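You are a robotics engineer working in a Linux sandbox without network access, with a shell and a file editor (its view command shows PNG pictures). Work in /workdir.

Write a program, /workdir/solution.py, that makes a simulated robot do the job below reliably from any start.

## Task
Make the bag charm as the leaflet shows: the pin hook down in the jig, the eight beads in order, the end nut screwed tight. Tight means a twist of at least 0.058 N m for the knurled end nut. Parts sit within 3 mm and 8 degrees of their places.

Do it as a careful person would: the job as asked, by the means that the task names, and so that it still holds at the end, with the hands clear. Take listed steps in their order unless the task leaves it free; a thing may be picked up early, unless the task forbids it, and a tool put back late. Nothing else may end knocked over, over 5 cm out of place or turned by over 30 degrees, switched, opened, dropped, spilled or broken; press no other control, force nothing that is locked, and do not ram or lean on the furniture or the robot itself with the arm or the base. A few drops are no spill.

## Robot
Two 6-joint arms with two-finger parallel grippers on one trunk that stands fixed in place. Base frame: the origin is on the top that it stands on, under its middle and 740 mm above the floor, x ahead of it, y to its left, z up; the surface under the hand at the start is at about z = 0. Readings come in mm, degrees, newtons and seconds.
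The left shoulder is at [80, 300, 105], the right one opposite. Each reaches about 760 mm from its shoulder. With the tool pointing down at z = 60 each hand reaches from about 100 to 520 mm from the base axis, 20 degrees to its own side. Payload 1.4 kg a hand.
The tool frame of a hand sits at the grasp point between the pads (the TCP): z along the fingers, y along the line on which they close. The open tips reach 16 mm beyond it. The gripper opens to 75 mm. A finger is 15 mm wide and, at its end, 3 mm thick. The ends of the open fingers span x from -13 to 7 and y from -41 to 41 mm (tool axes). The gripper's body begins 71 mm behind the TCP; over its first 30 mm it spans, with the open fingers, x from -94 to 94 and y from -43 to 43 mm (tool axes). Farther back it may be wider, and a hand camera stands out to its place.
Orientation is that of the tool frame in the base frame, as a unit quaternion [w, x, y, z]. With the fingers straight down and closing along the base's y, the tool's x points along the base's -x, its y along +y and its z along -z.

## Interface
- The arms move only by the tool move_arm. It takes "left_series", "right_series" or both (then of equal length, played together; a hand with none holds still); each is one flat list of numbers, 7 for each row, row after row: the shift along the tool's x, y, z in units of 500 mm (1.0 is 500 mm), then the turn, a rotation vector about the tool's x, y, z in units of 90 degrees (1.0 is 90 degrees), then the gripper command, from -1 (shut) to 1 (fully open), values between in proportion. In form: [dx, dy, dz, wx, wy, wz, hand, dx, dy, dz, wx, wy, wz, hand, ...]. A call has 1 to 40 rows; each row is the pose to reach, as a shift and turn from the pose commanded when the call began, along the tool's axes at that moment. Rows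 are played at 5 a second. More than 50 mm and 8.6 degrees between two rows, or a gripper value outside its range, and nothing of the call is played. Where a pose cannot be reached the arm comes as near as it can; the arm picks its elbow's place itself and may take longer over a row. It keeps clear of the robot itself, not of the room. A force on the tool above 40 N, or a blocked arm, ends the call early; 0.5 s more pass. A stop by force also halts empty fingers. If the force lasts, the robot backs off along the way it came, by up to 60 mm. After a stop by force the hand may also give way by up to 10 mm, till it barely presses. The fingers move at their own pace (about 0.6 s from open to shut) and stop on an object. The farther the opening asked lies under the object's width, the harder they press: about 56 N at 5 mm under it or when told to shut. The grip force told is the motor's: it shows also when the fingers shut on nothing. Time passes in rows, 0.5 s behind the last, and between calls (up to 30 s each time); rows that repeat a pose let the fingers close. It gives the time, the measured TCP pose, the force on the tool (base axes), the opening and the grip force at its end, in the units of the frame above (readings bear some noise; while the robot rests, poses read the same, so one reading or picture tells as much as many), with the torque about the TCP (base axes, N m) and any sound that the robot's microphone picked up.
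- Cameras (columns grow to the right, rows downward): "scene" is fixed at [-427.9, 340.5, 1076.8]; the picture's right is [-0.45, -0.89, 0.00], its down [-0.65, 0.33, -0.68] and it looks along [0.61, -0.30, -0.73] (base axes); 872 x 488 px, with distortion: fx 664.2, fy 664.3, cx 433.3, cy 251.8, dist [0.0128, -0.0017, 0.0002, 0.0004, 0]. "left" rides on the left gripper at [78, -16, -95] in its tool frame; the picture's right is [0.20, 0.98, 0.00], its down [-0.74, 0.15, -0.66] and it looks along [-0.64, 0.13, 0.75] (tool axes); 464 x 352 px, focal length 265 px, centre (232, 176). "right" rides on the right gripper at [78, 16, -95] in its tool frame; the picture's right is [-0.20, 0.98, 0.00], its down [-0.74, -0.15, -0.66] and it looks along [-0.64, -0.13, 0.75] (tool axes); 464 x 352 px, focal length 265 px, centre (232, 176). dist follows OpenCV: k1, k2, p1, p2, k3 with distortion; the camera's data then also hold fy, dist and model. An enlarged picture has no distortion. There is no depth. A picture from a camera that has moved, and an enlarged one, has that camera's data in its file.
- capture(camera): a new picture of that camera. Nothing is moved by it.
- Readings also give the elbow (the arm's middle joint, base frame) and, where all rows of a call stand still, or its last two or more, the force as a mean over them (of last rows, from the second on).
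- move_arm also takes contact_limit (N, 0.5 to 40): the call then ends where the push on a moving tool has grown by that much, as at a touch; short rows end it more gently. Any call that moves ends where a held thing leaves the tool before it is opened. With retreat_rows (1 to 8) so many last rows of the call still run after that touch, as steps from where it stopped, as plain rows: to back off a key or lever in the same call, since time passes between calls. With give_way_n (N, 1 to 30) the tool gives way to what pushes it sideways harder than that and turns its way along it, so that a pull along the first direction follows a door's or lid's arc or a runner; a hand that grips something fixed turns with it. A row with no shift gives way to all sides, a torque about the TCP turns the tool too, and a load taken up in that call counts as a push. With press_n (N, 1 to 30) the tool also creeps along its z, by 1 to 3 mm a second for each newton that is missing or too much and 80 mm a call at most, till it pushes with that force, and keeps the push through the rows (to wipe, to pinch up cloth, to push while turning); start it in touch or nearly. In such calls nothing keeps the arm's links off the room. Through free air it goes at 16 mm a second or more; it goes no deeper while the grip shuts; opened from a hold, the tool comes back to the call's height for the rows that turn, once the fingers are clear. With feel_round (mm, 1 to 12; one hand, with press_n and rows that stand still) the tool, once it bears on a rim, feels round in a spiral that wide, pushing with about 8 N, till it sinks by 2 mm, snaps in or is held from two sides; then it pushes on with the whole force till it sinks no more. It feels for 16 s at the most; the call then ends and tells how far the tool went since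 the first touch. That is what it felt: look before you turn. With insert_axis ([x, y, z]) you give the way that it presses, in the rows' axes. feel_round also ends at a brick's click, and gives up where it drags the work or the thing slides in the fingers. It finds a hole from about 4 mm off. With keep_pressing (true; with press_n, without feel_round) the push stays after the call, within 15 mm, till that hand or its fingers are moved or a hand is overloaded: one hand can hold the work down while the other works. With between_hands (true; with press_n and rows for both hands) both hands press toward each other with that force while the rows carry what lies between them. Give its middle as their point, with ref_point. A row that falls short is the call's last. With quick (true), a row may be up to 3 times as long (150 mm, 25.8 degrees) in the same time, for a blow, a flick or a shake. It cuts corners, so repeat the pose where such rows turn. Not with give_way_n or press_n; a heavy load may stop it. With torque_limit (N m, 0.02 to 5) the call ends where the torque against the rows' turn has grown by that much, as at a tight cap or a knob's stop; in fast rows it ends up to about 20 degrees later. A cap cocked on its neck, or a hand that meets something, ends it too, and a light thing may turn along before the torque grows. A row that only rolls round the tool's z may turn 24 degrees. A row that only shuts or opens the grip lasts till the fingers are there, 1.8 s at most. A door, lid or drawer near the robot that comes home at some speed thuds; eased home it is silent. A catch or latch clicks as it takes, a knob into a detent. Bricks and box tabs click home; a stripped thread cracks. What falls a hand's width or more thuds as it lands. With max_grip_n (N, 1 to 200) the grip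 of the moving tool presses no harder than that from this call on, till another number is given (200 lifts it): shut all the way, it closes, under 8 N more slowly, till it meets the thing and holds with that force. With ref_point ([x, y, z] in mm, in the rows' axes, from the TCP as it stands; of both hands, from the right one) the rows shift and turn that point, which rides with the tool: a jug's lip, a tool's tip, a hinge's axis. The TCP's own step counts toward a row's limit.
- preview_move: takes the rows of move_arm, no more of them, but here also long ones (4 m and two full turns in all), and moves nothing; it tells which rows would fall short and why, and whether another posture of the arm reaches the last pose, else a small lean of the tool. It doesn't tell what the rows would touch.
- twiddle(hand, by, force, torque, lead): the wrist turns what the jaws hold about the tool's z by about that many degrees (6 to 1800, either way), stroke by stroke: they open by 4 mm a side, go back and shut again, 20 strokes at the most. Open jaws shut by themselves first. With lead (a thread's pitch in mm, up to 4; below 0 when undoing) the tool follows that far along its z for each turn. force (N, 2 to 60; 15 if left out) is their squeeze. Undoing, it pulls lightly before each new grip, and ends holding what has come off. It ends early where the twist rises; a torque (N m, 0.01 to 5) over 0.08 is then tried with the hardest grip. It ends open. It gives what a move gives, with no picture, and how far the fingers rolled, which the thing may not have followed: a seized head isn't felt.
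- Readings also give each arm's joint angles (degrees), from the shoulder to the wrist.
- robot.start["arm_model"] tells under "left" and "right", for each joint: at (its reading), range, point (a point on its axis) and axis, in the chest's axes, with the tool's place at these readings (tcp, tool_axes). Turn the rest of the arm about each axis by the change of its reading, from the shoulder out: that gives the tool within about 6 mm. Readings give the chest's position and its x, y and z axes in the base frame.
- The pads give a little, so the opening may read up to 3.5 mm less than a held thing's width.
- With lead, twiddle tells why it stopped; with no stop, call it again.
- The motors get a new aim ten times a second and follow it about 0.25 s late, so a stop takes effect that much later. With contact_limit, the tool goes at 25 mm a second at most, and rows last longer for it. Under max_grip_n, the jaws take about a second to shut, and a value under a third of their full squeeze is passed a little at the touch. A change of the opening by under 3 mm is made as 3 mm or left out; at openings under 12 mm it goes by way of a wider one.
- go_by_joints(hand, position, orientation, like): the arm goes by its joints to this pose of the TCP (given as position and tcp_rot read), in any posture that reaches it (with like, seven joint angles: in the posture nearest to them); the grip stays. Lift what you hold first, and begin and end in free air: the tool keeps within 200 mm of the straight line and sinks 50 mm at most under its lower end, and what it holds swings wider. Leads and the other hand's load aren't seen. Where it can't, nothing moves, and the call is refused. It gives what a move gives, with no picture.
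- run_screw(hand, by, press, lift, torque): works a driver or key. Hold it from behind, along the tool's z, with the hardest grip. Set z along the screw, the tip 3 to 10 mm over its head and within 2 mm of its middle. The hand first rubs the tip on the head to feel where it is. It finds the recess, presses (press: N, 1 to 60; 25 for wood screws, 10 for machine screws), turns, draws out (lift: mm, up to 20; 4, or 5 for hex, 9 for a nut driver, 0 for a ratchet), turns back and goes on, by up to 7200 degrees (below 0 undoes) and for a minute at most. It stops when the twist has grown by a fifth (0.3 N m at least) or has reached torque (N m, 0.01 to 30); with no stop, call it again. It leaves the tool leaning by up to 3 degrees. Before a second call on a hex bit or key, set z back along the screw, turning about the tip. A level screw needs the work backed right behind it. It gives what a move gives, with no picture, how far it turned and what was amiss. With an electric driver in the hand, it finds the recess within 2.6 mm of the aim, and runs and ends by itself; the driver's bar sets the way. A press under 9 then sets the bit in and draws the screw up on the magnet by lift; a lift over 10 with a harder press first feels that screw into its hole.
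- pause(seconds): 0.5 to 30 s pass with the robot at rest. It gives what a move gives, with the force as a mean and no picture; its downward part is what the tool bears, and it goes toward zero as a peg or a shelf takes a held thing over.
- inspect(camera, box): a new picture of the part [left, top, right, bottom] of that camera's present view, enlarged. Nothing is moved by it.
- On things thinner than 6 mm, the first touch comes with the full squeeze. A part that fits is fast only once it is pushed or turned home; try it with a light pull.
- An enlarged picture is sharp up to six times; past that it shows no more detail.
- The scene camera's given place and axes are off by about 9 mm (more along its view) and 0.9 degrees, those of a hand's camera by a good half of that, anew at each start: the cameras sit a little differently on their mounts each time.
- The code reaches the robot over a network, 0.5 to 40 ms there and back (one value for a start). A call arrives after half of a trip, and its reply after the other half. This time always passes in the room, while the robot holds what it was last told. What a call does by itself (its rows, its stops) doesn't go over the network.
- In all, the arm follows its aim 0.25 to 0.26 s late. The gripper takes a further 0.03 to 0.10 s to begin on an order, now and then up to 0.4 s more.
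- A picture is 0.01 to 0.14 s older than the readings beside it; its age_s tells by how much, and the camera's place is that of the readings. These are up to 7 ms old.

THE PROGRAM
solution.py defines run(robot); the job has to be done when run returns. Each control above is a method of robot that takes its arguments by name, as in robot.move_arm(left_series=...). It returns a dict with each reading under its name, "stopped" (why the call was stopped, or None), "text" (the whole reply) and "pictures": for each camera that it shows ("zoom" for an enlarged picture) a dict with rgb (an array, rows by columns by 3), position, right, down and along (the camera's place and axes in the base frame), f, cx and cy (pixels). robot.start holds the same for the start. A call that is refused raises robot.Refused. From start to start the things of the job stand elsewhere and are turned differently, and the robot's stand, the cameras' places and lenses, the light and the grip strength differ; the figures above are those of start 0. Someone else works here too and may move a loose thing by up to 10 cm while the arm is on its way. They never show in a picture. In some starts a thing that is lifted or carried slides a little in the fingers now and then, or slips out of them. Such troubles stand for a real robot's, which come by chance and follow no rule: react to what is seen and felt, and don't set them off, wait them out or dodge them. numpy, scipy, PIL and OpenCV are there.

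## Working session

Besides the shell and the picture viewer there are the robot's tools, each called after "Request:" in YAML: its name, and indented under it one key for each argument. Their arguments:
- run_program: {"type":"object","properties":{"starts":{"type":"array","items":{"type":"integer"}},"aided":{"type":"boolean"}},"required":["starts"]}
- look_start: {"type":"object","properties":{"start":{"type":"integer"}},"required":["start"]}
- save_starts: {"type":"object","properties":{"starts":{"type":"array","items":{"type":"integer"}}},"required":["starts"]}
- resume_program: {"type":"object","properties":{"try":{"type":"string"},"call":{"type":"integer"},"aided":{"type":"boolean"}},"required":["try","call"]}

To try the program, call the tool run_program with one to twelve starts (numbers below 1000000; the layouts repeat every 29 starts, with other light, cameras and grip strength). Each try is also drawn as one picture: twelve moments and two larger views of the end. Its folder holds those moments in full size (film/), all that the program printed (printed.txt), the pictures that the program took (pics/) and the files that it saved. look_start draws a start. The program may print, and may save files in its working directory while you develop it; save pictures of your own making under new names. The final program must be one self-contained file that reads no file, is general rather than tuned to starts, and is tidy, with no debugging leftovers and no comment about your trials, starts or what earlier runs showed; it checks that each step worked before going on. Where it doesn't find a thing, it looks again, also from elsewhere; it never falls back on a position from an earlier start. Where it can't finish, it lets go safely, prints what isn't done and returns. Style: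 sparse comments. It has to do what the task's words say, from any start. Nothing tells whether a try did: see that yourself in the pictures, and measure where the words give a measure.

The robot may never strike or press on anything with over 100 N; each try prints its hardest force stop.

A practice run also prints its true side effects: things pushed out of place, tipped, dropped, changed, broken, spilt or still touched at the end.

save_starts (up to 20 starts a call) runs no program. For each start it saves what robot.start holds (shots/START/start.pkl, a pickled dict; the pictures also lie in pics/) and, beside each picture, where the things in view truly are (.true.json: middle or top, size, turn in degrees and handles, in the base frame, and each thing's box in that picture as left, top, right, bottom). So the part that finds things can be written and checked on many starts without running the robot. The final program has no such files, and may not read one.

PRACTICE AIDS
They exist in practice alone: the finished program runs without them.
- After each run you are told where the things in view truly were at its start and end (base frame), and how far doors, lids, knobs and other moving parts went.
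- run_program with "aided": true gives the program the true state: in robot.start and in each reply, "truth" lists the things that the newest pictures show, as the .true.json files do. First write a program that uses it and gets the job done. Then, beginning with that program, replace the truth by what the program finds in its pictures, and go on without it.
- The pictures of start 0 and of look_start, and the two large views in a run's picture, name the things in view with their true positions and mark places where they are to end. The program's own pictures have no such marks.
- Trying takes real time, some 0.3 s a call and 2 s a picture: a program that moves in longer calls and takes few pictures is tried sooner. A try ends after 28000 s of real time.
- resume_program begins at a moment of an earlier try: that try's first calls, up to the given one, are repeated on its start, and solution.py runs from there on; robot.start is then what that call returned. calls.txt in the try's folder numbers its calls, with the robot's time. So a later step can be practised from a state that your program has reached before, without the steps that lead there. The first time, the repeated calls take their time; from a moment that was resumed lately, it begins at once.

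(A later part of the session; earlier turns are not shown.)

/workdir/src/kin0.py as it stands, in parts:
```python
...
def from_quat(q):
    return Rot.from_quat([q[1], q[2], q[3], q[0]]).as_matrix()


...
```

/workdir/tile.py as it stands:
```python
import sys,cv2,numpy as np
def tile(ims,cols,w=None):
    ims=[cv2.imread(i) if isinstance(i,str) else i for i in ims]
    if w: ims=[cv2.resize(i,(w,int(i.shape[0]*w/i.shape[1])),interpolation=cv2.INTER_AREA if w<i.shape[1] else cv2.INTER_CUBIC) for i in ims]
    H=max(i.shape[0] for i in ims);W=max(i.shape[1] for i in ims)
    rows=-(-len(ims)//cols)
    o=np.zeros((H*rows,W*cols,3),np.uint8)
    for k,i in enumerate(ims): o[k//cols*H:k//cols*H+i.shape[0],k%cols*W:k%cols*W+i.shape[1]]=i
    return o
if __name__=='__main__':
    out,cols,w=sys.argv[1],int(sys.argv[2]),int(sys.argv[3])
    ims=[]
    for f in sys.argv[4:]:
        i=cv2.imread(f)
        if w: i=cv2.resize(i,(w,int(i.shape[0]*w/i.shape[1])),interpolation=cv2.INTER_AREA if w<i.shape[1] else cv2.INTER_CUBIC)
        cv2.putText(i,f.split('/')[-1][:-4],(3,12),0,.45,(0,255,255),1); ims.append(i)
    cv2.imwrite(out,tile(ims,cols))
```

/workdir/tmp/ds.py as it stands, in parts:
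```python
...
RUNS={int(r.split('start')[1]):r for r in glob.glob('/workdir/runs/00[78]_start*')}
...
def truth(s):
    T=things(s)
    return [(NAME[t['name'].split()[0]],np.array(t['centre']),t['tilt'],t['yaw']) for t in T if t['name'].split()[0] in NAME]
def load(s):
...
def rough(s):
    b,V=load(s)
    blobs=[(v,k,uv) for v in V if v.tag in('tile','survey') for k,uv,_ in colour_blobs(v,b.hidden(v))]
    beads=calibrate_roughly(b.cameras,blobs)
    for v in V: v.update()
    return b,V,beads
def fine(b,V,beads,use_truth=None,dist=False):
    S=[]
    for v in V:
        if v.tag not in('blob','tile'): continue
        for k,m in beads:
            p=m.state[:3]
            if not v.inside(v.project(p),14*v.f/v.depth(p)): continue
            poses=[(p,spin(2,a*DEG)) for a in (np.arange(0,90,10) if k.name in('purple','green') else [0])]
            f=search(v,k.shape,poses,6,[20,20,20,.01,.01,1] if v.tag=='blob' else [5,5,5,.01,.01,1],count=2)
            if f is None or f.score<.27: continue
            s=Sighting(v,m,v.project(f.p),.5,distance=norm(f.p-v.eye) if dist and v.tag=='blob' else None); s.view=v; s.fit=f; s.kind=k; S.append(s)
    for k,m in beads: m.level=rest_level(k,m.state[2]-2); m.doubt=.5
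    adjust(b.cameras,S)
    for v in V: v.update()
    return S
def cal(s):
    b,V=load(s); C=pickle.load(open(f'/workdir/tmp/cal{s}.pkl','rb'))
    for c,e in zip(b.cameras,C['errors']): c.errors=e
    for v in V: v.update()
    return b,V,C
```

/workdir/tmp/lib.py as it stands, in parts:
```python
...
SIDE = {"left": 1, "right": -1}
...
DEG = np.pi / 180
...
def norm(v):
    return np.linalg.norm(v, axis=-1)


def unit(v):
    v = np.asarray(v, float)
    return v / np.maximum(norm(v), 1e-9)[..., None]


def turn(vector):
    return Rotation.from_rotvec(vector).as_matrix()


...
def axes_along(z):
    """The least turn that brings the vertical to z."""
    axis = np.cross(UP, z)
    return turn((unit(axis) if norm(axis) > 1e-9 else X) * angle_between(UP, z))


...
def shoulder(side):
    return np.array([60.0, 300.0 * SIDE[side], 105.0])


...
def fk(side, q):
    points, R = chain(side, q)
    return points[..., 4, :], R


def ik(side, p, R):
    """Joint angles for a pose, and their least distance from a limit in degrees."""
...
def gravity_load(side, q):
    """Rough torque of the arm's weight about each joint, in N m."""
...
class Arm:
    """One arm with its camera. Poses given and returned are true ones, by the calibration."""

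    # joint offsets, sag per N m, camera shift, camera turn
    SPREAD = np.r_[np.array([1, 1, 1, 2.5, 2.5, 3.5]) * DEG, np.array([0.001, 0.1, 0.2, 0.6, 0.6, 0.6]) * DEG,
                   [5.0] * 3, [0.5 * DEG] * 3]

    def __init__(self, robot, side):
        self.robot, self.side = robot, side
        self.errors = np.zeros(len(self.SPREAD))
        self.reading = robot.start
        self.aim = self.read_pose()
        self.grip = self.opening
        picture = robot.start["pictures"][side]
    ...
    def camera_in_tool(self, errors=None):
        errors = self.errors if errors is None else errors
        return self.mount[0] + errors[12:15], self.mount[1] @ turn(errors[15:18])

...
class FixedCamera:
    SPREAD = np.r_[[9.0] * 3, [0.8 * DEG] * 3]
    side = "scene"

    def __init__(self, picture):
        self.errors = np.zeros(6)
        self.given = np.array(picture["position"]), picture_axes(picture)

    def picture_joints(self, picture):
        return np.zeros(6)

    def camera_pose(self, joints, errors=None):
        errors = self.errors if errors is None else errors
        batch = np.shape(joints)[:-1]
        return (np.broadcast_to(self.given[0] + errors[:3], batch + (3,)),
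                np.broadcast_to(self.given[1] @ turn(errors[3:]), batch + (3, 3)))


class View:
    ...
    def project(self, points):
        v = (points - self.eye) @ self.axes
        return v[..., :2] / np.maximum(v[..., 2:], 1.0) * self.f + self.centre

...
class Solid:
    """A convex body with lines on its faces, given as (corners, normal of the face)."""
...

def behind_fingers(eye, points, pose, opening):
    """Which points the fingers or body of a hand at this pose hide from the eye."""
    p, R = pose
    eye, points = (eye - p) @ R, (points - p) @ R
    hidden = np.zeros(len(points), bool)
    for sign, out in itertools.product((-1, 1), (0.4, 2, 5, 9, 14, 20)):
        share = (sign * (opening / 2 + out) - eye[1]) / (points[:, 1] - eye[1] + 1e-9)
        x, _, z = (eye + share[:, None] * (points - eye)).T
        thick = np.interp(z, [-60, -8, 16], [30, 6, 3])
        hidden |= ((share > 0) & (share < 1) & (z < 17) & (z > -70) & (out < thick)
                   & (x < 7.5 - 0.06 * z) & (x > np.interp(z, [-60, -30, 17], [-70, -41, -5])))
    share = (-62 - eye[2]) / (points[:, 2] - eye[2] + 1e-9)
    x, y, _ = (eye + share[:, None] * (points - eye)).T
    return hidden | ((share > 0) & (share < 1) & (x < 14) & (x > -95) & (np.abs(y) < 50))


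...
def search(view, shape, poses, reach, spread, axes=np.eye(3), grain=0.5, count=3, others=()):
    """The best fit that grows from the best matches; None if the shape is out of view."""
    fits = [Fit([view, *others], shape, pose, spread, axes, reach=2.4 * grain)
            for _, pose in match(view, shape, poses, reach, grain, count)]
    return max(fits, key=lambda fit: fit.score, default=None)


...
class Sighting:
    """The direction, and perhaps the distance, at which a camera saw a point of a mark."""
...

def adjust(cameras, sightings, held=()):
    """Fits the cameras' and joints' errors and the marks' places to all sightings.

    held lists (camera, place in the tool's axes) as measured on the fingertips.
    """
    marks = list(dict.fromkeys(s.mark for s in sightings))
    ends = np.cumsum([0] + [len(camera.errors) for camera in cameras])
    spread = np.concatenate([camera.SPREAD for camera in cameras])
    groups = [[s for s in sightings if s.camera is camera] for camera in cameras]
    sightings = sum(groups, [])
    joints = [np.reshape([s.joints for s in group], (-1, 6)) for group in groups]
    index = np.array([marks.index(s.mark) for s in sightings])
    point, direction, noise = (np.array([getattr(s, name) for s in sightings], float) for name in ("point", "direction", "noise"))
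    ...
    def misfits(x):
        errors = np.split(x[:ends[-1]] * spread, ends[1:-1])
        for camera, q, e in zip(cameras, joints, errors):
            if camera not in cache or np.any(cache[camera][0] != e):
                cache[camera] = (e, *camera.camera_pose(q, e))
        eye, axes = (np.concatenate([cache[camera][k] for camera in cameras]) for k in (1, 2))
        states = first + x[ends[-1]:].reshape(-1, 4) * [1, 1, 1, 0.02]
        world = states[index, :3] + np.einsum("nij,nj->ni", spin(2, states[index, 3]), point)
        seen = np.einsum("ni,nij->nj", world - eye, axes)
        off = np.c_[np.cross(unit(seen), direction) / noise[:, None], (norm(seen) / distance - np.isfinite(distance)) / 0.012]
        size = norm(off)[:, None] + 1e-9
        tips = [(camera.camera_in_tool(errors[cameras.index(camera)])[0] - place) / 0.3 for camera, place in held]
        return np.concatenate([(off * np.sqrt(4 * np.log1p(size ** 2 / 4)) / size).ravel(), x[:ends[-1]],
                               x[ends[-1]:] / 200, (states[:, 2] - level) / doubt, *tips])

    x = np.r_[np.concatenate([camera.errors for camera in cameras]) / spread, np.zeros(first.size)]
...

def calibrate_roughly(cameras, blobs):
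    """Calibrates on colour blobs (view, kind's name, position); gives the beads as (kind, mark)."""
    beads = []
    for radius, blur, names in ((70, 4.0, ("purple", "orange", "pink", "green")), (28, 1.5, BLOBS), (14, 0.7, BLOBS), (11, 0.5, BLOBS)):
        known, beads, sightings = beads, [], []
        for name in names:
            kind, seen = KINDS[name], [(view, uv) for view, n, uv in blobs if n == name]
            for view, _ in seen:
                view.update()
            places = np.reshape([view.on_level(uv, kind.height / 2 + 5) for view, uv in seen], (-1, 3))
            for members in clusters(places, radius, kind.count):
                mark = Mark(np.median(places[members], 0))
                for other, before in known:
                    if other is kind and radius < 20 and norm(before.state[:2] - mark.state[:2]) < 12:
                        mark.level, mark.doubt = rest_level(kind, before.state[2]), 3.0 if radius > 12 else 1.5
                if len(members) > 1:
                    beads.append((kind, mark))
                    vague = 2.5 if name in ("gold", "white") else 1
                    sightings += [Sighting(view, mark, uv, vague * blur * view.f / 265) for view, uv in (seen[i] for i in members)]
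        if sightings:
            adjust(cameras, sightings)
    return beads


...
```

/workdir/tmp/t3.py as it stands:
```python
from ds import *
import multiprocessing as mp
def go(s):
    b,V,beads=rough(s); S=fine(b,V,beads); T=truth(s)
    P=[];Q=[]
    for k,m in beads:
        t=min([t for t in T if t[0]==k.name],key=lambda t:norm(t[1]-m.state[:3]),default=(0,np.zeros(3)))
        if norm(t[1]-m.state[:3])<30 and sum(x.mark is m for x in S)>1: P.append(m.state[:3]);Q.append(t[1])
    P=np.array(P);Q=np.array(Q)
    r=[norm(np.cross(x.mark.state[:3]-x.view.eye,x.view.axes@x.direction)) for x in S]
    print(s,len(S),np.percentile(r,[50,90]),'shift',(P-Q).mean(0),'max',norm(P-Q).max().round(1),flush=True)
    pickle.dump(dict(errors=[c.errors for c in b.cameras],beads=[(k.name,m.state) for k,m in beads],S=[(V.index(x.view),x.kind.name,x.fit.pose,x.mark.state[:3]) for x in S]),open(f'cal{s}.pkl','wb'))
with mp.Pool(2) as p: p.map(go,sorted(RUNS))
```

View /workdir/tmp/a.png

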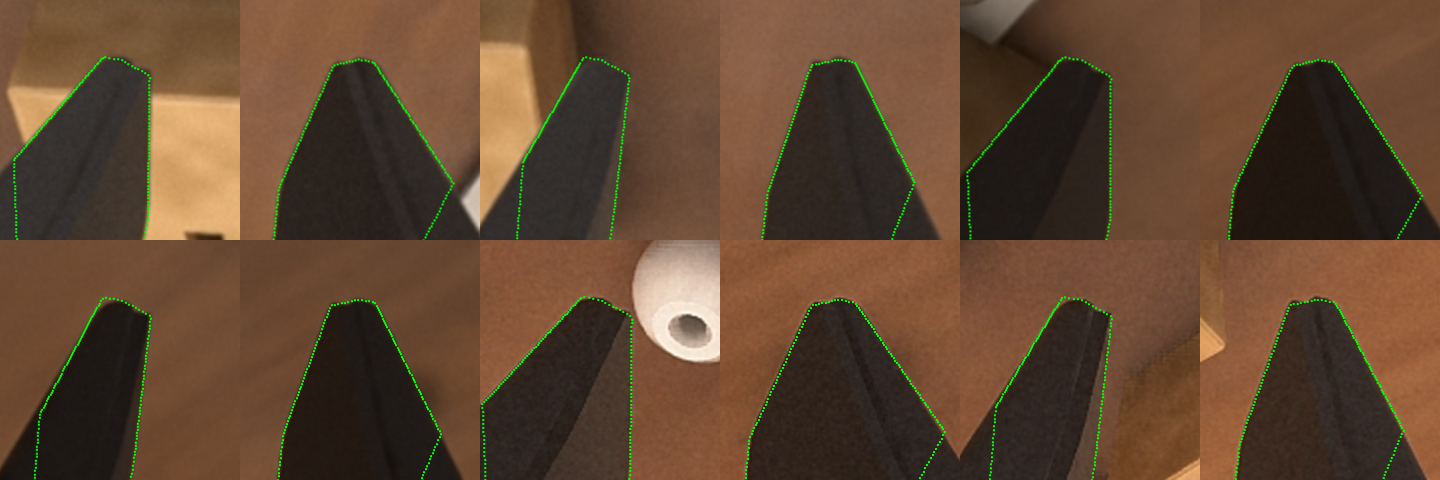

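```bash
cd /workdir && python - <<'E'
s=open('src/arm.py').read()
s=s.replace("[5.0] * 3, [0.5 * DEG] * 3]","3.5, 3.5, 9.0, [0.5 * DEG] * 3]")
s=s.replace("return self.mount[0] + errors[12:15], self.mount[1] @ turn(errors[15:18])","return self.mount[0] + self.mount[1] @ errors[12:15], self.mount[1] @ turn(errors[15:18])")
open('src/arm.py','w').write(s)
s=open('src/vision.py').read()
s=s.replace("SPREAD = np.r_[[9.0] * 3, [0.8 * DEG] * 3]","SPREAD = np.r_[7.0, 7.0, 16.0, [0.8 * DEG] * 3]")
s=s.replace("self.given[0] + errors[:3], batch","self.given[0] + self.given[1] @ errors[:3], batch")
open('src/vision.py','w').write(s)
s=open('src/calib.py').read()
s=s.replace('''def adjust(cameras, sightings, held=()):
    """Fits the cameras' and joints' errors and the marks' places to all sightings.

    held lists (camera, place in the tool's axes) as measured on the fingertips.
    """''','''def damped(off):
    """Misfit vectors, shortened where they are too long to be trusted."""
    size = norm(off)[..., None] + 1e-9
    return (off * np.sqrt(4 * np.log1p(size ** 2 / 4)) / size).ravel()


def adjust(cameras, sightings, tips=()):
    """Fits the cameras' and joints' errors and the marks' places to all sightings.

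    The points of the sightings in tips are fingertips, in the tool's axes.
    """''')
s=s.replace('''        size = norm(off)[:, None] + 1e-9
        tips = [(camera.camera_in_tool(errors[cameras.index(camera)])[0] - place) / 0.3 for camera, place in held]
        return np.concatenate([(off * np.sqrt(4 * np.log1p(size ** 2 / 4)) / size).ravel(), x[:ends[-1]],
                               x[ends[-1]:] / 200, (states[:, 2] - level) / doubt, *tips])
''','''        mounts = {arm: arm.camera_in_tool(errors[cameras.index(arm)]) for arm in {s.camera for s in tips}}
        aside = [np.cross(unit((s.point - mounts[s.camera][0]) @ mounts[s.camera][1]), s.direction) / s.noise for s in tips]
        return np.concatenate([damped(off), damped(np.reshape(aside, (-1, 3))), x[:ends[-1]], x[ends[-1]:] / 200,
                               (states[:, 2] - level) / doubt])
''')
s+='''

def fingertip(view, sign):
    """A sighting of one open finger's tip in an enlarged picture of its own camera, or None."""
    arm = view.camera
    (p, R), opening = view.tools[[hand[0] for hand in view.hands].index(arm)]
    view.tools = []
    point = np.array([6, sign * (opening / 2 + 2), 16])
    tip = p + R @ point
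    fit = search(view, Solid(FINGER * [1, sign, 1], [], 0.25), [(tip, R)], 14, [5, 5, 0.01] + [1e-4] * 3,
                 axes_along(unit(tip - view.eye)), grain=0.25)
    return Sighting(view, None, view.project(fit.p), 1.0, point) if fit and fit.score > 0.35 else None
'''
open('src/calib.py','w').write(s)
s=open('src/shapes.py').read()
s=s.replace('''

def behind_fingers''','''FINGER = np.array([(-0.2, -2, -0.9), (-11, -2, -0.9), (0.5, -2, -14), (-22.5, -2, -14), (0, -0.1, 0), (0, 1, 0),
                   (-0.1, 1.2, -0.9), (1, 2.8, -14), (-21, 2.8, -14), (-11, 1.2, -0.9)])


def behind_fingers''',1)
open('src/shapes.py','w').write(s)
s=open('tmp/ds.py').read()
s=s.replace("""    blobs=[(v,k,uv) for v in V if v.tag in('tile','survey')""","""    b.tips=[t for t in [fingertip(v,v.e['s']) for v in V if v.tag=='finger' and v.e['s']] if t]; assert len(b.tips)==8,len(b.tips)
    blobs=[(v,k,uv) for v in V if v.tag in('tile','survey')""")
s=s.replace("calibrate_roughly(b.cameras,blobs)","calibrate_roughly(b.cameras,blobs,b.tips)").replace("adjust(b.cameras,S)","adjust(b.cameras,S,b.tips)")
open('tmp/ds.py','w').write(s)
s=open('src/calib.py').read()
s=s.replace("def calibrate_roughly(cameras, blobs):","def calibrate_roughly(cameras, blobs, tips):").replace("            adjust(cameras, sightings)\n","            adjust(cameras, sightings, tips)\n")
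open('src/calib.py','w').write(s)
E
./build.sh tmp/lib.py; cd tmp; export OMP_NUM_THREADS=1 OPENBLAS_NUM_THREADS=1; time python t3.py
```

```text
5 45 [0.32 2.13] shift [-4.16  4.91  3.41] max 13.0
0 78 [0.3  0.96] shift [ 1.75 -0.04 -0.31] max 3.2
8 55 [0.18 0.65] shift [-0.91  0.14 -0.25] max 2.7
11 42 [0.25 1.4 ] shift [-11.63  -5.71   1.58] max 18.3
17 55 [0.19 0.74] shift [-15.92   2.49  -0.25] max 18.1
15 62 [0.25 1.97] shift [-11.88   6.59   0.68] max 19.5multiprocessing.pool.RemoteTraceback: 
"""
Traceback (most recent call last):
  File "/workdir/tmp/t3.py", line 4, in go
    b,V,beads=rough(s); S=fine(b,V,beads); T=truth(s)
              ~~~~~^^^
  File "/workdir/tmp/ds.py", line 40, in rough
    b.tips=[t for t in [fingertip(v,v.e['s']) for v in V if v.tag=='finger' and v.e['s']] if t]; assert len(b.tips)==8,len(b.tips)
                                                                                                        ^^^^^^^^^^^^^^
AssertionError: 6
"""

The above exception was the direct cause of the following exception:

Traceback (most recent call last):
  File "/workdir/tmp/t3.py", line 13, in <module>
    with mp.Pool(2) as p: p.map(go,sorted(RUNS))
                          ~~~~~^^^^^^^^^^^^^^^^^
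AssertionError: 6

real	0m29.366s
user	0m55.944s
sys	0m0.700s
```

```bash
cd /workdir/tmp && export OMP_NUM_THREADS=1 OPENBLAS_NUM_THREADS=1; cat > t6.py <<'E'
from ds import *
for s in sorted(RUNS):
    D=pickle.load(open(RUNS[s]+'/log.pkl','rb'))['start']; E=pickle.load(open(f'/workdir/shots/{s}/start.pkl','rb'))
    print(s,D['chest position'],np.array(D['pictures']['scene']['position']),np.array(E['pictures']['scene']['position']),D['left_position'],E['left_position'])
b,V,C=cal(17); T=truth(17)
for k,st in C['beads']:
    t=min([t for t in T if t[0]==k],key=lambda t:norm(t[1]-st[:3]),default=(0,np.zeros(3)))
    print(k,st[:3],t[1],st[:3]-t[1])
print(b.scene.errors[:3],b.scene.errors[3:]/DEG)
for a in b.arms.values(): print('  ',a.errors[:12]/DEG,a.errors[12:15],a.errors[15:]/DEG)
E
python t6.py; tail -40 ../runs/008_start17/printed.txt; ls ../runs/008_start17
```

```text
0 [0.0, -0.1, 105.2] [-427.9  340.5 1076.8] [-427.9  340.5 1076.8] [306.8, 298.6, 180.7] [306.8, 298.6, 180.7]
3 [-0.2, -0.1, 105.0] [-406.6 -252.4  706.3] [-406.6 -252.4  706.3] [397.3, 297.8, 132.3] [397.3, 297.8, 132.3]
5 [0.1, -0.2, 105.0] [-191.2 -441.1  759.8] [-191.2 -441.1  759.8] [398.6, 297.7, 132.0] [398.6, 297.7, 132.0]
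8 [0.0, 0.1, 104.9] [-278.5  477.4  755.5] [-278.5  477.4  755.5] [397.9, 298.1, 133.4] [397.9, 298.1, 133.4]
11 [0.0, -0.0, 105.0] [ 337.8 -187.5 1009.1] [ 337.8 -187.5 1009.1] [388.4, 219.7, 136.8] [388.4, 219.7, 136.8]
15 [-0.0, -0.1, 105.1] [-178.6 -503.7  695.1] [-178.6 -503.7  695.1] [398.9, 297.8, 120.2] [398.9, 297.8, 120.2]
17 [0.0, 0.0, 105.2] [-123.4 -463.4  775.4] [-123.4 -463.4  775.4] [399.4, 297.7, 117.5] [399.4, 297.7, 117.5]
21 [-0.2, -0.0, 104.8] [-297.9 -401.9  675.1] [-297.9 -401.9  675.1] [399.1, 298.5, 121.2] [399.1, 298.5, 121.2]
25 [-0.0, 0.1, 105.0] [  44.    70.9 1007.4] [  44.    70.9 1007.4] [398.8, 297.9, 121.3] [398.8, 297.9, 121.3]
26 [0.1, -0.1, 104.9] [  11.2 -438.6  848.1] [  11.2 -438.6  848.1] [397.8, 297.8, 135.9] [397.8, 297.8, 135.9]
teal [316.34   3.79  10.31] [331.   2.  10.] [-14.66   1.79   0.31]
teal [488.89 112.57   9.39] [506. 109.  10.] [-17.11   3.57  -0.61]
purple [467.94  70.58   8.01] [485.  67.   9.] [-17.06   3.58  -0.99]
orange [273.08 -32.05  11.6 ] [287. -35.  12.] [-13.92   2.95  -0.4 ]
pink [ 321.75 -136.91   18.77] [ 335. -140.   19.] [-13.25   3.09  -0.23]
green [316.9  293.91  18.76] [335. 295.  19.] [-18.1   -1.09  -0.24]
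white [370.23 115.84   9.06] [387. 113.   9.] [-16.77   2.84   0.06]
white [193.9    9.03  10.37] [208.   8.   9.] [-14.1    1.03   1.37]
gold [458.89  -3.34   4.28] [476.  -8.   5.] [-17.11   4.66  -0.72]
gold [407.89 182.46   3.91] [425. 180.   5.] [-17.11   2.46  -1.09]
[-0.73  3.7  10.61] [ 0.5  -0.36 -0.14]
   [ 0.22 -0.72  1.13  2.49 -0.47 -4.27 -0.    0.06  0.03  0.51  0.77 -0.  ] [1.06 4.75 3.2 ] [-0.2   0.32 -0.  ]
   [ 1.1  -0.3  -0.2   1.88  1.21  3.66  0.    0.03  0.18  0.17  0.74 -0.  ] [-0.26 -2.07 -8.95] [ 0.53  0.27 -0.12]
calls.txt
film
film.png
log.pkl
out.txt
pics
printed.txt
solution.py
```

```bash
cd /workdir/tmp && export OMP_NUM_THREADS=1 OPENBLAS_NUM_THREADS=1; sed -i 's/; assert len(b.tips)==8,len(b.tips)//' ds.py; python t3.py >/dev/null; cat > t7.py <<'E'
from ds import *
DATA=[]
for s in sorted(RUNS):
    b,V,C=cal(s); T=truth(s)
    tips=[t for t in [fingertip(v,v.e['s']) for v in V if v.tag=='finger' and v.e['s']] if t]
    for arm in b.arms.values():
        rows=[]
        sv=[v for v in V if v.tag=='survey' and v.camera is arm]
        sg={}
        prev=None
        for v in sv:
            sg[v.e['n']]=np.sign(v.joints-prev)*(np.abs(v.joints-prev)>.01) if prev is not None else np.zeros(6); prev=v.joints
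        for i,k,pose,m in C['S']:
            v=V[i]
            if v.camera is not arm or k=='gold': continue
            t=min([t for t in T if t[0]==k],key=lambda t:norm(t[1]-m),default=(0,np.zeros(3),0))
            if norm(t[1]-m)>30 or t[2]>3: continue
            rows.append((v.joints,t[1],unit((pose[0]-v.eye)@v.axes),sg[v.e['n']]))
        DATA.append((s,arm.side,arm.mount,[np.array(c) for c in zip(*rows)],[(t.point,t.direction) for t in tips if t.camera is arm]))
pickle.dump(DATA,open('d7.pkl','wb'))
E
python t7.py; cat > t8.py <<'E'
from ds import *
DATA=pickle.load(open('d7.pkl','rb'))
def solve(d,mode):
    s,side,mount,(Q,P,Dn,SG),tips=d
    U,inv=np.unique(P,axis=0,return_inverse=True)
    sp=np.r_[np.array([1,1,1,2.5,2.5,3.5])*DEG,3.5,3.5,9,[.5*DEG]*3,np.array([0.001,0.1,0.2,0.6,0.6,0.6])*DEG*('sag' in mode),np.ones(6)*.03*('gain' in mode),np.ones(3)*10*('base' in mode),np.ones(6)*.4*DEG*('lash' in mode),np.ones(2)*1*DEG*('tilt' in mode)]
    G=gravity_load(side,Q)
    def f(x):
        e=x[:len(sp)]*sp
        q=Q+e[:6]+e[12:18]*G+e[18:24]*(Q-Q.mean(0))+e[27:33]*SG
        p,R=fk(side,q); cp=mount[0]+mount[1]@e[6:9]; cR=mount[1]@turn(e[9:12])
        B=turn([e[33],e[34],0]); o=shoulder(side)*[1,1,0]
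        eye=(p+R@cp-o)@B.T+o+e[24:27]; A=B@R@cR
        w=P+.35*x[len(sp):].reshape(-1,3)[inv]
        off=np.cross(np.einsum('ni,nij->nj',w-eye,A),Dn)/.2
        t=[np.cross(unit((a-cp)@cR),b)/.0012 for a,b in tips]
        return np.r_[damped(off),damped(np.array(t)),x]
    r=least_squares(f,np.zeros(len(sp)+U.size),max_nfev=40)
    return r.cost,r.x[:len(sp)]*sp,len(P)
for mode in (['sag'],['sag','gain'],['sag','base'],['sag','lash'],['sag','tilt'],['sag','gain','lash'],['sag','base','lash']):
    R=[solve(d,mode) for d in DATA]
    print(mode,np.array([r[0] for r in R]).round().astype(int),int(sum(r[0] for r in R)),flush=True)
    if mode==['sag','gain']: print(np.array([r[1][18:24] for r in R]).T*100)
    if mode==['sag','base']: print(np.array([r[1][24:27] for r in R]).T.round(1))
    if mode==['sag','lash']: print(np.array([r[1][27:33] for r in R]).T/DEG)
print([r[2] for r in R])
E
time python t8.py
```

```text
['sag'] [ 62  91 187  40 146  92  74  56  60  67 172  54 130  98 169 114 145 121  67  48] 1993
['sag', 'gain'] [ 52  76 104  34 119  62  46  42  41  58 126  33 105  81 108 116  79  56  50  42] 1432
[[  0.38   0.22   4.04   0.73  -1.5    1.33  -0.46  -0.31  -1.03  -2.57  -2.76  -0.2   -0.62  -1.59  -1.86  -1.19  -2.37  -2.26   0.43  -0.43]
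 [  0.47  -0.95   3.4    1.95  -1.36   1.18  -0.77  -0.78   0.34   1.27   1.4   -0.68  -2.77   1.45  -4.39  -1.    -2.02  -3.05   0.03   0.97]
 [  0.05  -1.36  -2.96   0.82  -0.57  -0.23   0.5    1.03  -0.47   1.45   7.6   -2.15   0.67   0.46  -0.16   0.34   1.49  -2.27  -0.72   0.04]
 [ -0.31  -1.86   1.72  -0.46  -3.29  -2.05   1.74  -1.71  -1.81  -3.52 -11.48  -3.1   -2.66   2.71  -1.78   0.7    1.48   8.57  -0.42   0.4 ]
 [ -2.52  -1.57  -1.43   0.06  -2.69  -0.18  -4.86  -4.46   0.57   0.99  -2.06  -1.07  -3.53  -1.46  -3.4    0.29  -3.13  -2.07  -2.29  -1.52]
 [  0.01   0.11   1.79  -0.35   0.8   -0.62  -0.05  -0.36  -1.37  -1.33  -3.36  -0.25   0.31  -1.37  -0.06  -0.86  -1.38   0.15   0.    -0.37]]
['sag', 'base'] [39 80 37 20 70 61 58 41 54 14 69 34 44 27 61 22 57 44 60 42] 932
[[ -3.7  -0.3 -17.2   2.9   8.5  -5.2   0.6   2.2  -0.2  23.4  12.5  -6.1  16.3  10.5  11.5  17.2   8.8  19.3  -1.2   2. ]
 [ -0.9  -2.3   0.5  -2.6   3.5  -3.6  -2.3   0.3  -3.2  -6.1   2.1  -1.1   4.1  -1.1  -1.8  -2.5  -1.4   0.6   1.4  -0.5]
 [ -0.2   3.8   3.    6.8  -5.4   6.2   1.8   0.3   4.6  -1.8   3.6   7.5  -2.9   1.2   5.4   2.1  -3.7  -3.9  -0.7   1.1]]
['sag', 'lash'] [ 61  59 146  24  97  70  54  41  38  63 141  45 114  65 127  99 121  69  64  31] 1526
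[[-0.   -0.06 -0.59 -0.16  0.01 -0.12  0.09  0.   -0.06  0.21 -0.35 -0.    0.07 -0.01  0.49 -0.15 -0.02 -0.34  0.02  0.  ]
 [ 0.03  0.26 -0.39 -0.25  0.22  0.18  0.43  0.21 -0.22  0.41 -0.34  0.3  -0.47  0.06  0.96  0.3   0.84  0.87  0.08  0.21]
 [ 0.03  0.09  0.01 -0.12 -0.32 -0.12  0.27  0.14 -0.12 -0.21 -0.14  0.15 -0.7  -0.27  0.52 -0.26  0.3   0.22 -0.    0.11]
 [ 0.01 -0.07  0.57 -0.09 -0.15 -0.13 -0.16 -0.05 -0.08  0.04 -0.77  0.14 -0.34  0.08 -0.34 -0.4  -0.4   0.99 -0.03 -0.03]
 [ 0.02 -0.13  0.51 -0.05 -0.15  0.49 -0.21 -0.24 -0.06  0.13  0.05  0.03 -0.27 -0.53 -0.1   0.53 -0.05 -0.31  0.   -0.23]
 [-0.09  0.07  0.14 -0.13 -0.01 -0.59 -0.11 -0.16 -0.33  0.27 -0.4   0.06  0.15 -0.04  0.6   0.1   0.09 -0.21 -0.13 -0.15]]
['sag', 'tilt'] [ 55  58 181  31 102  68  52  30  49  66 164  54 111  82 130 112 115  93  51  31] 1631
['sag', 'gain', 'lash'] [ 45  47  96  20  78  35  41  30  34  43 100  24  69  55  72  85  59  48  42  23] 1044
['sag', 'base', 'lash'] [30 55 24 12 62 33 51 33 33  9 57 17 36 21 40 16 45 31 52 30] 686
[29, 32, 18, 13, 19, 16, 24, 19, 17, 9, 25, 15, 19, 18, 19, 16, 24, 16, 29, 23]
real	1m16.769s
user	1m16.442s
sys	0m0.048s
```

```bash
cd /workdir/tmp && cat > t9.py <<'E'
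from ds import *
for s in range(29):
    E=pickle.load(open(f'/workdir/shots/{s}/start.pkl','rb'))
    out=[]
    for side in SIDE:
        m=E['arm_model'][side]
        if s==0 and side=='left': print(m)
        js=m['joints'] if 'joints' in m else None
        w,*xyz=E[side+'_tcp_rot']; q=ik(side,np.array(E[side+'_position']),Rotation.from_quat(xyz+[w]).as_matrix())[0]/DEG
        out.append((np.array(js[0]['point']),q[:4]-np.array(E[side+'_joint angles'])[[0,1,3,4]]*[-SIDE[side],1,1,1]))
    print(s,*out[0],*out[1])
E
python t9.py
```

```text
{'at': [0.37, -20.84, 0.0, 110.62, 61.69, 90.1, 0.46], 'range': [[-148.0, 173.0], [-88.0, 118.0], [0.0, 0.0], [2.0, 175.0], [-88.0, 88.0], [2.0, 178.0], [-118.0, 118.0]], 'point': [[60.0, 300.0, -40.9], [80.0, 299.8, 0.0], [80.0, 299.8, 0.0], [-13.9, 300.4, 246.8], [230.8, 298.9, 307.7], [300.9, 298.5, 261.5], [283.0, 298.6, 211.7]], 'axis': [[0.0, 0.0, -1.0], [0.0064, 1.0, 0.0], [0.0, 0.0, 0.0], [0.0064, 1.0, 0.0], [0.0064, 1.0, 0.0], [0.8786, -0.0056, 0.4776], [-0.4776, 0.0013, 0.8786]], 'slides': [False, False, False, False, False, False, False], 'tcp': [306.9, 298.4, 75.6], 'tool_axes': [[-0.8786, -0.0025, -0.4776], [-0.0015, 1.0, -0.0023], [0.4776, -0.0013, -0.8786]]}Traceback (most recent call last):
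  File "/workdir/tmp/t9.py", line 10, in <module>
    out.append((np.array(js[0]['point']),q[:4]-np.array(E[side+'_joint angles'])[[0,1,3,4]]*[-SIDE[side],1,1,1]))
                         ~~^^^
TypeError: 'NoneType' object is not subscriptable
```

```bash
cd /workdir/tmp && sed -i "s/if s==0 and side=='left': print(m)/pass/; s/np.array(js\[0\]\['point'\])/np.array(m['point'][0])/" t9.py && python t9.py
```

```text
0 [ 60.  300.  -40.9] [ 0.11 -0.03 -0.04  0.08] [  60.  -300.   -40.9] [-0.04 -0.01 -0.07  0.08]
1 [ 60.  300.  -40.9] [-0.02  0.08 -0.08  0.06] [  60.  -300.   -40.9] [-0.01 -0.03  0.05 -0.05]
2 [ 60.  300.  -40.9] [ 0.01 -0.04  0.02  0.06] [  60.  -300.   -40.9] [ 0.02 -0.05 -0.01  0.03]
3 [ 60.  300.  -40.9] [ 0.08  0.01  0.04 -0.02] [  60.  -300.   -40.9] [-0.01 -0.04  0.08 -0.06]
4 [ 60.  300.  -40.9] [-0.04 -0.07  0.1  -0.08] [  60.  -300.   -40.9] [ 0.04  0.05 -0.02 -0.01]
5 [ 60.  300.  -40.9] [ 0.03 -0.05  0.16 -0.14] [  60.  -300.   -40.9] [0.05 0.05 0.05 0.03]
6 [ 60.  300.  -40.9] [-0.01  0.02 -0.01 -0.02] [  60.  -300.   -40.9] [-0.03  0.02 -0.01  0.02]
7 [ 60.  300.  -40.9] [ 0.05 -0.   -0.03  0.  ] [  60.  -300.   -40.9] [ 0.02  0.09 -0.07  0.07]
8 [ 60.  300.  -40.9] [-0.01 -0.05  0.03  0.02] [  60.  -300.   -40.9] [-0.01  0.01 -0.03  0.03]
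9 [ 60.  300.  -40.9] [-0.02  0.04  0.05  0.05] [  60.  -300.   -40.9] [ 0.02 -0.   -0.09  0.06]
10 [ 60.  300.  -40.9] [-0.01  0.08 -0.17  0.13] [  60.  -300.   -40.9] [-0.01  0.15 -0.17  0.16]
11 [ 60.  300.  -40.9] [-0.03 -0.   -0.03  0.01] [  60.  -300.   -40.9] [ 0.    0.09 -0.08  0.14]
12 [ 60.  300.  -40.9] [ 0.09 -0.07  0.09 -0.08] [  60.  -300.   -40.9] [-0.02 -0.08  0.12 -0.08]
13 [ 60.  300.  -40.9] [ 0.01 -0.12  0.14 -0.07] [  60.  -300.   -40.9] [-0.    0.02 -0.02 -0.03]
14 [ 60.  300.  -40.9] [ 0.01  0.03 -0.01  0.02] [  60.  -300.   -40.9] [-0.07 -0.04 -0.03  0.07]
15 [ 60.  300.  -40.9] [ 0.08 -0.05  0.05 -0.05] [  60.  -300.   -40.9] [ 0.03  0.08 -0.11  0.05]
16 [ 60.  300.  -40.9] [-0.05 -0.06 -0.01 -0.06] [  60.  -300.   -40.9] [-0.09  0.06 -0.08  0.01]
17 [ 60.  300.  -40.9] [ 0.06  0.16 -0.1   0.12] [  60.  -300.   -40.9] [-0.    0.02  0.03 -0.1 ]
18 [ 60.  300.  -40.9] [ 0.04 -0.06 -0.03 -0.02] [  60.  -300.   -40.9] [ 0.02  0.04 -0.08  0.02]
19 [ 60.  300.  -40.9] [-0.02  0.07 -0.02  0.03] [  60.  -300.   -40.9] [ 0.02  0.01 -0.05  0.05]
20 [ 60.  300.  -40.9] [ 0.05 -0.    0.04  0.01] [  60.  -300.   -40.9] [-0.08  0.07 -0.15  0.13]
21 [ 60.  300.  -40.9] [ 0.05  0.04 -0.02 -0.05] [  60.  -300.   -40.9] [-0.04 -0.06  0.07 -0.17]
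22 [ 60.  300.  -40.9] [-0.    0.06 -0.03  0.07] [  60.  -300.   -40.9] [-0.01 -0.   -0.    0.02]
23 [ 60.  300.  -40.9] [-0.01  0.03  0.02  0.01] [  60.  -300.   -40.9] [ 0.   -0.01 -0.03 -0.  ]
24 [ 60.  300.  -40.9] [ 0.07 -0.06  0.15 -0.13] [  60.  -300.   -40.9] [-0.07 -0.08  0.   -0.06]
25 [ 60.  300.  -40.9] [ 0.01 -0.05  0.12 -0.11] [  60.  -300.   -40.9] [ 0.02  0.01 -0.01  0.07]
26 [ 60.  300.  -40.9] [ 0.03 -0.09  0.08 -0.09] [  60.  -300.   -40.9] [ 0.01  0.07 -0.06 -0.02]
27 [ 60.  300.  -40.9] [-0.   -0.08  0.01 -0.07] [  60.  -300.   -40.9] [-0.02  0.01  0.09 -0.09]
28 [ 60.  300.  -40.9] [ 0.06 -0.02 -0.05  0.07] [  60.  -300.   -40.9] [ 0.   -0.03  0.06 -0.02]
```

```bash
cd /workdir/tmp && export OMP_NUM_THREADS=1 OPENBLAS_NUM_THREADS=1; python - <<'E'
s=open('t8.py').read()
s=s[:s.index('for mode in')]
s=s.replace("np.ones(2)*1*DEG*('tilt' in mode)]","np.ones(2)*1*DEG*('tilt' in mode),np.ones(6)*.4*DEG*('gsign' in mode),np.ones(3)*3*('hand' in mode),np.ones(2)*1*DEG*('htilt' in mode)]")
s=s.replace("+e[27:33]*SG","+e[27:33]*SG+e[35:41]*np.tanh(G/.1)").replace("p,R=fk(side,q); cp","p,R=fk(side,q); p=p+R@e[41:44]; R=R@turn([e[44],e[45],0]); cp")
s=s.replace("return r.cost,r.x[:len(sp)]*sp,len(P)","J=r.jac; return r.cost+.5*np.linalg.slogdet(J.T@J)[1],r.x[:len(sp)]*sp,len(P)")
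s+='''
import multiprocessing as mp
def one(a): return solve(DATA[a[0]],a[1])
with mp.Pool(2) as pool:
  for mode in (['base'],['sag','base'],['sag','base','gain'],['sag','base','tilt'],['sag','base','lash'],['sag','base','gsign'],['sag','base','hand'],['sag','base','htilt']):
    R=pool.map(one,[(i,mode) for i in range(len(DATA))])
    print(mode,np.array([r[0] for r in R]).round().astype(int),int(sum(r[0] for r in R)),flush=True)
    if mode==['sag','base']: print(np.array([r[1][24:27] for r in R]).T.round(1)); print((np.array([r[1][np.r_[:6,12:18]] for r in R]).T/DEG).round(1))
    if 'gain' in mode: print((np.array([r[1][18:24] for r in R]).T*100).round(1))
    if 'gsign' in mode: print((np.array([r[1][35:41] for r in R]).T/DEG).round(1))
'''
open('t10.py','w').write(s)
E
time python t10.py
```

```text
['base'] [117 164 118  81 142 117 125 103 111  71 137  97 119  92 129  89 141 106 133 114] 2305
['sag', 'base'] [114 153 102  81 134 119 127 106 112  71 137  96 111  93 124  87 131 107 131 111] 2249
[[ -3.7  -0.3 -17.2   2.9   8.5  -5.2   0.6   2.2  -0.2  23.4  12.5  -6.1  16.3  10.5  11.5  17.2   8.8  19.3  -1.2   2. ]
 [ -0.9  -2.3   0.5  -2.6   3.5  -3.6  -2.3   0.3  -3.2  -6.1   2.1  -1.1   4.1  -1.1  -1.8  -2.5  -1.4   0.6   1.4  -0.5]
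 [ -0.2   3.8   3.    6.8  -5.4   6.2   1.8   0.3   4.6  -1.8   3.6   7.5  -2.9   1.2   5.4   2.1  -3.7  -3.9  -0.7   1.1]]
[[-0.8  0.5 -0.7 -0.3  0.2  0.8 -1.1  1.  -0.7  0.2 -0.5  0.9 -0.4  0.8 -0.6  0.9 -1.3  1.4 -0.6  1.2]
 [ 0.   0.3 -0.7 -0.1 -0.7  0.2  1.1  0.3  0.  -0.2  0.4  0.2 -1.3  0.1  0.7  0.2 -0.  -1.  -0.3 -0.4]
 [-0.1 -0.3 -0.1  0.5 -1.   0.4  0.1  0.6  0.2  0.3  0.5  0.2  0.2  0.2 -0.2  0.2 -0.8  0.5 -0.4  0.1]
 [-1.2 -0.7 -4.5 -1.1  2.5 -3.9 -0.8 -0.8 -1.4  5.   1.8 -2.5  2.8  1.5  2.8  3.7  3.1  2.9 -0.3 -0.2]
 [-1.5 -0.4 -0.4 -1.5  1.1 -0.7 -1.5  1.1 -0.7 -1.3  0.2  1.8 -0.2  1.2 -1.1  1.6 -2.6  1.5 -1.4  1.8]
 [-2.2  0.5 -2.7  0.8 -2.5 -0.3  1.1 -0.2  2.3 -0.   1.8  3.1 -3.9  3.8  2.4  0.3 -1.2 -4.7 -2.4 -0.7]
 [-0.  -0.  -0.   0.  -0.   0.  -0.   0.   0.  -0.  -0.   0.   0.  -0.  -0.   0.  -0.   0.   0.   0. ]
 [ 0.   0.1  0.2 -0.   0.2  0.1  0.  -0.  -0.   0.  -0.1  0.   0.  -0.   0.1  0.   0.   0.1  0.   0.1]
 [ 0.   0.1  0.   0.2 -0.1  0.1 -0.   0.   0.2  0.1  0.1  0.1  0.2  0.1 -0.1  0.  -0.  -0.   0.  -0. ]
 [ 0.1 -0.1  0.1  0.5  0.8 -0.2 -0.   0.1  0.2 -0.4  0.2 -0.1  0.3  0.1 -0.2  0.6 -0.  -0.1  0.   0.1]
 [ 1.1  0.9  0.8 -0.2  0.3  0.   0.5  0.2  0.7  1.   0.7  0.9  1.8  0.6  1.1  0.3  3.3  0.7  1.4  0.9]
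 [ 0.  -0.  -0.  -0.  -0.  -0.   0.  -0.   0.  -0.   0.  -0.   0.   0.  -0.  -0.  -0.  -0.  -0.  -0. ]]
['sag', 'base', 'gain'] [119 157 104  89 141 126 129 114 113  77 145  98 117 100 121  98 123 107 132 117] 2323
[[-0.3 -0.3  0.8  0.6 -0.5  1.3 -0.3  0.2 -1.2  0.5 -0.1  0.8 -0.1 -0.2  0.4 -0.  -0.2 -0.2  1.2 -0.9]
 [ 0.3 -1.6  0.2  0.1 -1.1  1.3 -0.8 -0.7  0.2  1.2 -0.8  0.3  0.6  0.3  0.   0.3 -0.8  0.2  0.7  0.4]
 [-0.1 -1.4 -1.7 -0.4 -1.9  1.3  0.6 -0.5 -0.1  0.1  0.7 -1.3 -0.5  0.2 -1.2 -0.2 -0.6 -1.1 -0.5  0.3]
 [ 0.  -0.8 -2.  -1.8 -0.3 -1.8  1.  -0.5 -1.6  0.7  0.  -2.1  0.7 -0.2 -1.1 -0.9  0.8 -0.7  0.1  1.1]
 [-2.2 -1.8 -2.1  0.  -1.8 -1.7 -4.8 -1.2  0.7 -1.1 -3.5 -1.9 -1.9 -1.5 -1.7 -0.1 -3.5  0.  -1.9 -1.2]
 [-0.4 -0.2  0.2 -0.  -0.6  0.3 -0.  -0.2 -1.4 -0.2  0.2 -0.  -0.4 -0.4 -0.5 -0.2 -0.2 -1.   0.5 -0.5]]
['sag', 'base', 'tilt'] [106 124 106  80  97  87 100  92  97  71 103  93 100  86  99  88 124  89 112  98] 1952
['sag', 'base', 'lash'] [123 147 104  87 140 111 133 114 110  75 141  96 118 101 122  95 132 107 139 114] 2309
['sag', 'base', 'gsign'] [113 146 100  82 139 120 123 104 112  71 137  93 110  94 120  89 118 105 126 109] 2210
[[ 0.   0.  -0.   0.   0.  -0.   0.   0.   0.   0.  -0.  -0.  -0.   0.  -0.   0.   0.  -0.  -0.   0. ]
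 [ 0.   0.  -0.  -0.  -0.   0.   0.2  0.   0.1 -0.   0.1  0.1 -0.2 -0.   0.1  0.   0.  -0.1  0.  -0. ]
 [-0.   0.  -0.1  0.1 -0.1  0.  -0.1  0.   0.   0.  -0.  -0.   0.1  0.  -0.1  0.  -0.1  0.  -0.1  0. ]
 [ 0.  -0.7 -0.4 -0.3 -0.1 -0.1  0.  -0.1 -0.  -0.1 -0.5 -0.1  0.1  0.2 -0.5  0.1 -0.3  0.1 -0.8  0.1]
 [ 0.4  0.5  0.4  0.   0.3  0.2  0.8  0.6  0.4  0.2  0.2  0.4  0.3  0.2  0.3  0.1  0.6  0.3  0.5  0.4]
 [ 0.  -0.  -0.  -0.   0.  -0.   0.  -0.  -0.  -0.   0.  -0.   0.   0.  -0.  -0.   0.  -0.  -0.  -0. ]]
['sag', 'base', 'hand'] [110 155 103  85 133 112 118  96 111  71 128  94 111  87 124  91 128 101 128 103] 2188
['sag', 'base', 'htilt'] [115 154 103  81 135 121 128 107 112  72 137  96 112  94 126  88 131 107 133 110] 2263
real	0m50.986s
user	1m34.334s
sys	0m0.105s
```

```bash
cd /workdir/tmp && export OMP_NUM_THREADS=1 OPENBLAS_NUM_THREADS=1; python - <<'E'
s=open('t10.py').read()
s=s[:s.index('  for mode in')]
s+='''  B=['sag','base','tilt']
  for mode in (B,B[1:],B+['gain'],B+['lash'],B+['gsign'],B[1:]+['gsign'],B+['hand'],B+['htilt']):
    R=pool.map(one,[(i,mode) for i in range(len(DATA))])
    print(mode,np.array([r[0] for r in R]).round().astype(int),int(sum(r[0] for r in R)),flush=True)
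    if mode==B: print(np.array([r[1][24:27] for r in R]).T.round(1)); print((np.array([r[1][np.r_[33,34,:6,13:17]] for r in R]).T/DEG).round(1))
    if 'gsign' in mode: print((np.array([r[1][36:40] for r in R]).T/DEG).round(1))
    if 'hand' in mode: print((np.array([r[1][41:44] for r in R]).T).round(1))
'''
open('t10.py','w').write(s)
E
time python t10.py
```

```text
['sag', 'base', 'tilt'] [106 124 106  80  97  87 100  92  97  71 103  93 100  86  99  88 124  89 112  98] 1952
[[ -3.9  -1.7 -17.9   2.6   8.1  -9.9  -1.2   1.5  -1.6  22.2  12.5  -7.5  15.3  10.4  10.1  17.5   8.8  13.8  -3.4   2.5]
 [ -1.6  -1.5  -0.2  -2.4   2.   -2.6  -3.2   0.9  -3.5  -5.5   1.7  -0.3   2.7  -0.1  -3.1  -2.4  -1.9   3.2   0.8   0.3]
 [ -0.3  -0.5  -0.5   5.3  -0.8   4.5   0.8   0.7   0.4  -1.3   0.7   2.4  -4.2  -1.8   3.1   2.   -4.7  -1.    2.1   2.6]]
[[ 0.1 -0.2  0.5 -0.4  0.1 -0.2 -0.4  0.2 -0.2  0.1 -0.1 -0.  -0.1  0.1  0.3 -0.1  0.3  0.1  0.6  0.4]
 [-0.8 -1.  -0.2 -0.4 -1.3 -1.2 -1.1 -1.1 -1.2 -0.7 -1.3 -0.7 -1.2 -1.  -1.  -0.5 -0.4 -1.4 -0.8 -1.1]
 [-0.7  0.3 -0.3 -0.3  0.5  0.3 -0.9  0.9 -0.5  0.1 -0.4  0.7 -0.2  0.8 -0.4  0.9 -1.1  1.2 -0.2  1.2]
 [ 0.2  0.4 -0.2 -0.3  1.1  0.8  1.2  0.5  0.6  0.5  0.8  0.3 -0.6  0.3  0.6  0.3 -0.2  0.5  0.1  0.5]
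 [-0.3 -0.3 -0.5  0.4 -0.6 -0.2 -0.6 -0.1  0.1  0.3  0.1 -0.2  0.4  0.2 -0.   0.3 -0.9  0.2 -0.2  0.1]
 [-1.4 -0.8 -3.4 -1.   1.7 -3.2 -0.8 -0.6 -1.6  4.8  2.2 -2.1  2.5  1.6  2.3  3.5  3.1  1.8 -0.8 -1.2]
 [-1.5 -0.4 -0.3 -1.5  1.3 -0.5 -1.6  1.1 -0.6 -1.3  0.2  1.8 -0.4  1.3 -1.1  1.6 -2.5  1.8 -1.3  1.7]
 [-2.   0.5 -2.5  0.7 -2.4 -0.5  1.5 -0.4  2.4 -0.1  1.9  3.1 -4.1  3.7  2.4  0.2 -1.  -4.4 -2.4 -0.7]
 [ 0.   0.   0.1 -0.   0.1  0.1  0.   0.  -0.   0.   0.   0.   0.   0.   0.1 -0.   0.   0.   0.1  0. ]
 [ 0.1  0.1 -0.1  0.2 -0.   0.1  0.1  0.1  0.2  0.1  0.1  0.1  0.2  0.1  0.   0.1  0.   0.1  0.   0.1]
 [ 0.2  0.  -0.3  0.5  1.  -0.5  0.4  0.3  0.4 -0.4  0.4  0.1  0.4  0.3 -0.1  0.6 -0.1  0.3 -0.2  0.3]
 [ 1.3  0.9  0.8 -0.   0.9  0.6  1.6  1.7  0.8  0.9  1.1  1.2  1.6  1.   1.4  0.3  2.9  0.5  0.6  1. ]]
['base', 'tilt'] [111 129 108  81 101  91 106  93  99  72 105  95 110  87 107  89 134  91 122 104] 2033
['sag', 'base', 'tilt', 'gain'] [111 133 105  87 104  93 103  93 102  78 108  98 106  94 101  98 121  94 115 106] 2053
['sag', 'base', 'tilt', 'lash'] [111 118 106  87 109  93 103  97  99  76 108  91 101  95 107  94 128  94 115 103] 2034
['sag', 'base', 'tilt', 'gsign'] [105 121 102  81  98  88  95  87  97  72 102  88  97  86  96  90 116  90 112  97] 1918
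[[ 0.   0.  -0.1 -0.   0.2  0.1  0.2  0.1  0.1  0.   0.1  0.1 -0.1  0.   0.1  0.   0.   0.1  0.   0.1]
 [-0.  -0.1 -0.1  0.  -0.1 -0.  -0.1 -0.  -0.   0.1 -0.  -0.1  0.1  0.  -0.1  0.  -0.1  0.  -0.  -0. ]
 [-0.  -0.4 -0.4 -0.1 -0.2 -0.1  0.  -0.1 -0.1  0.1 -0.2 -0.6 -0.   0.2 -0.5  0.1 -0.1  0.1 -0.2  0.1]
 [ 0.3  0.3  0.4  0.   0.1  0.1  0.5  0.5  0.3  0.2  0.3  0.3  0.4  0.2  0.2  0.2  0.5  0.1  0.2  0.2]]
['base', 'tilt', 'gsign'] [105 123 105  82 101  87  92  87  98  70 102  89 104  85 100  90 114  92 110 104] 1939
[[ 0.1  0.1  0.   0.   0.2  0.2  0.2  0.1 -0.   0.   0.1  0.1 -0.1  0.   0.2  0.  -0.   0.2  0.1  0.1]
 [-0.  -0.  -0.2 -0.1 -0.2 -0.  -0.1 -0.   0.   0.1 -0.  -0.1  0.1  0.  -0.1  0.1 -0.2 -0.  -0.  -0. ]
 [ 0.3 -0.3 -0.4 -0.3  0.2 -0.   0.   0.1  0.1 -0.1  0.1 -0.1  0.2  0.5 -0.3  0.3  0.   0.3 -0.2  0.3]
 [ 0.4  0.2  0.4  0.1  0.3  0.3  0.6  0.5  0.3  0.2  0.4  0.4  0.4  0.3  0.3  0.1  0.7  0.   0.3  0.4]]
['sag', 'base', 'tilt', 'hand'] [107 127 104  83 100  90  98  89  98  72 105  89 100  85 100  92 120  88 116  96] 1958
[[ 0.4  1.3 -0.  -0.2 -0.8 -0.1  1.9  2.2  0.4  1.4 -0.7  3.3  0.3  1.2 -1.5  0.2  0.7  2.3 -0.7  2.3]
 [-1.3 -0.2  2.6 -0.9 -0.   0.4 -0.9 -0.4  1.3  0.6 -0.7 -0.1  1.5  1.1 -0.9 -0.   1.   0.5 -0.1  0.1]
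 [-2.1  1.4 -1.   0.3 -3.3  0.1 -1.2 -2.5 -3.1 -0.2 -3.5 -0.  -2.3 -1.2 -4.4 -0.4 -4.8  0.4 -1.1 -0. ]]
['sag', 'base', 'tilt', 'htilt'] [108 126 108  80  99  89 101  93  97  72 104  93 102  87 101  89 124  89 114  95] 1970
real	0m43.218s
user	1m21.366s
sys	0m0.139s
```

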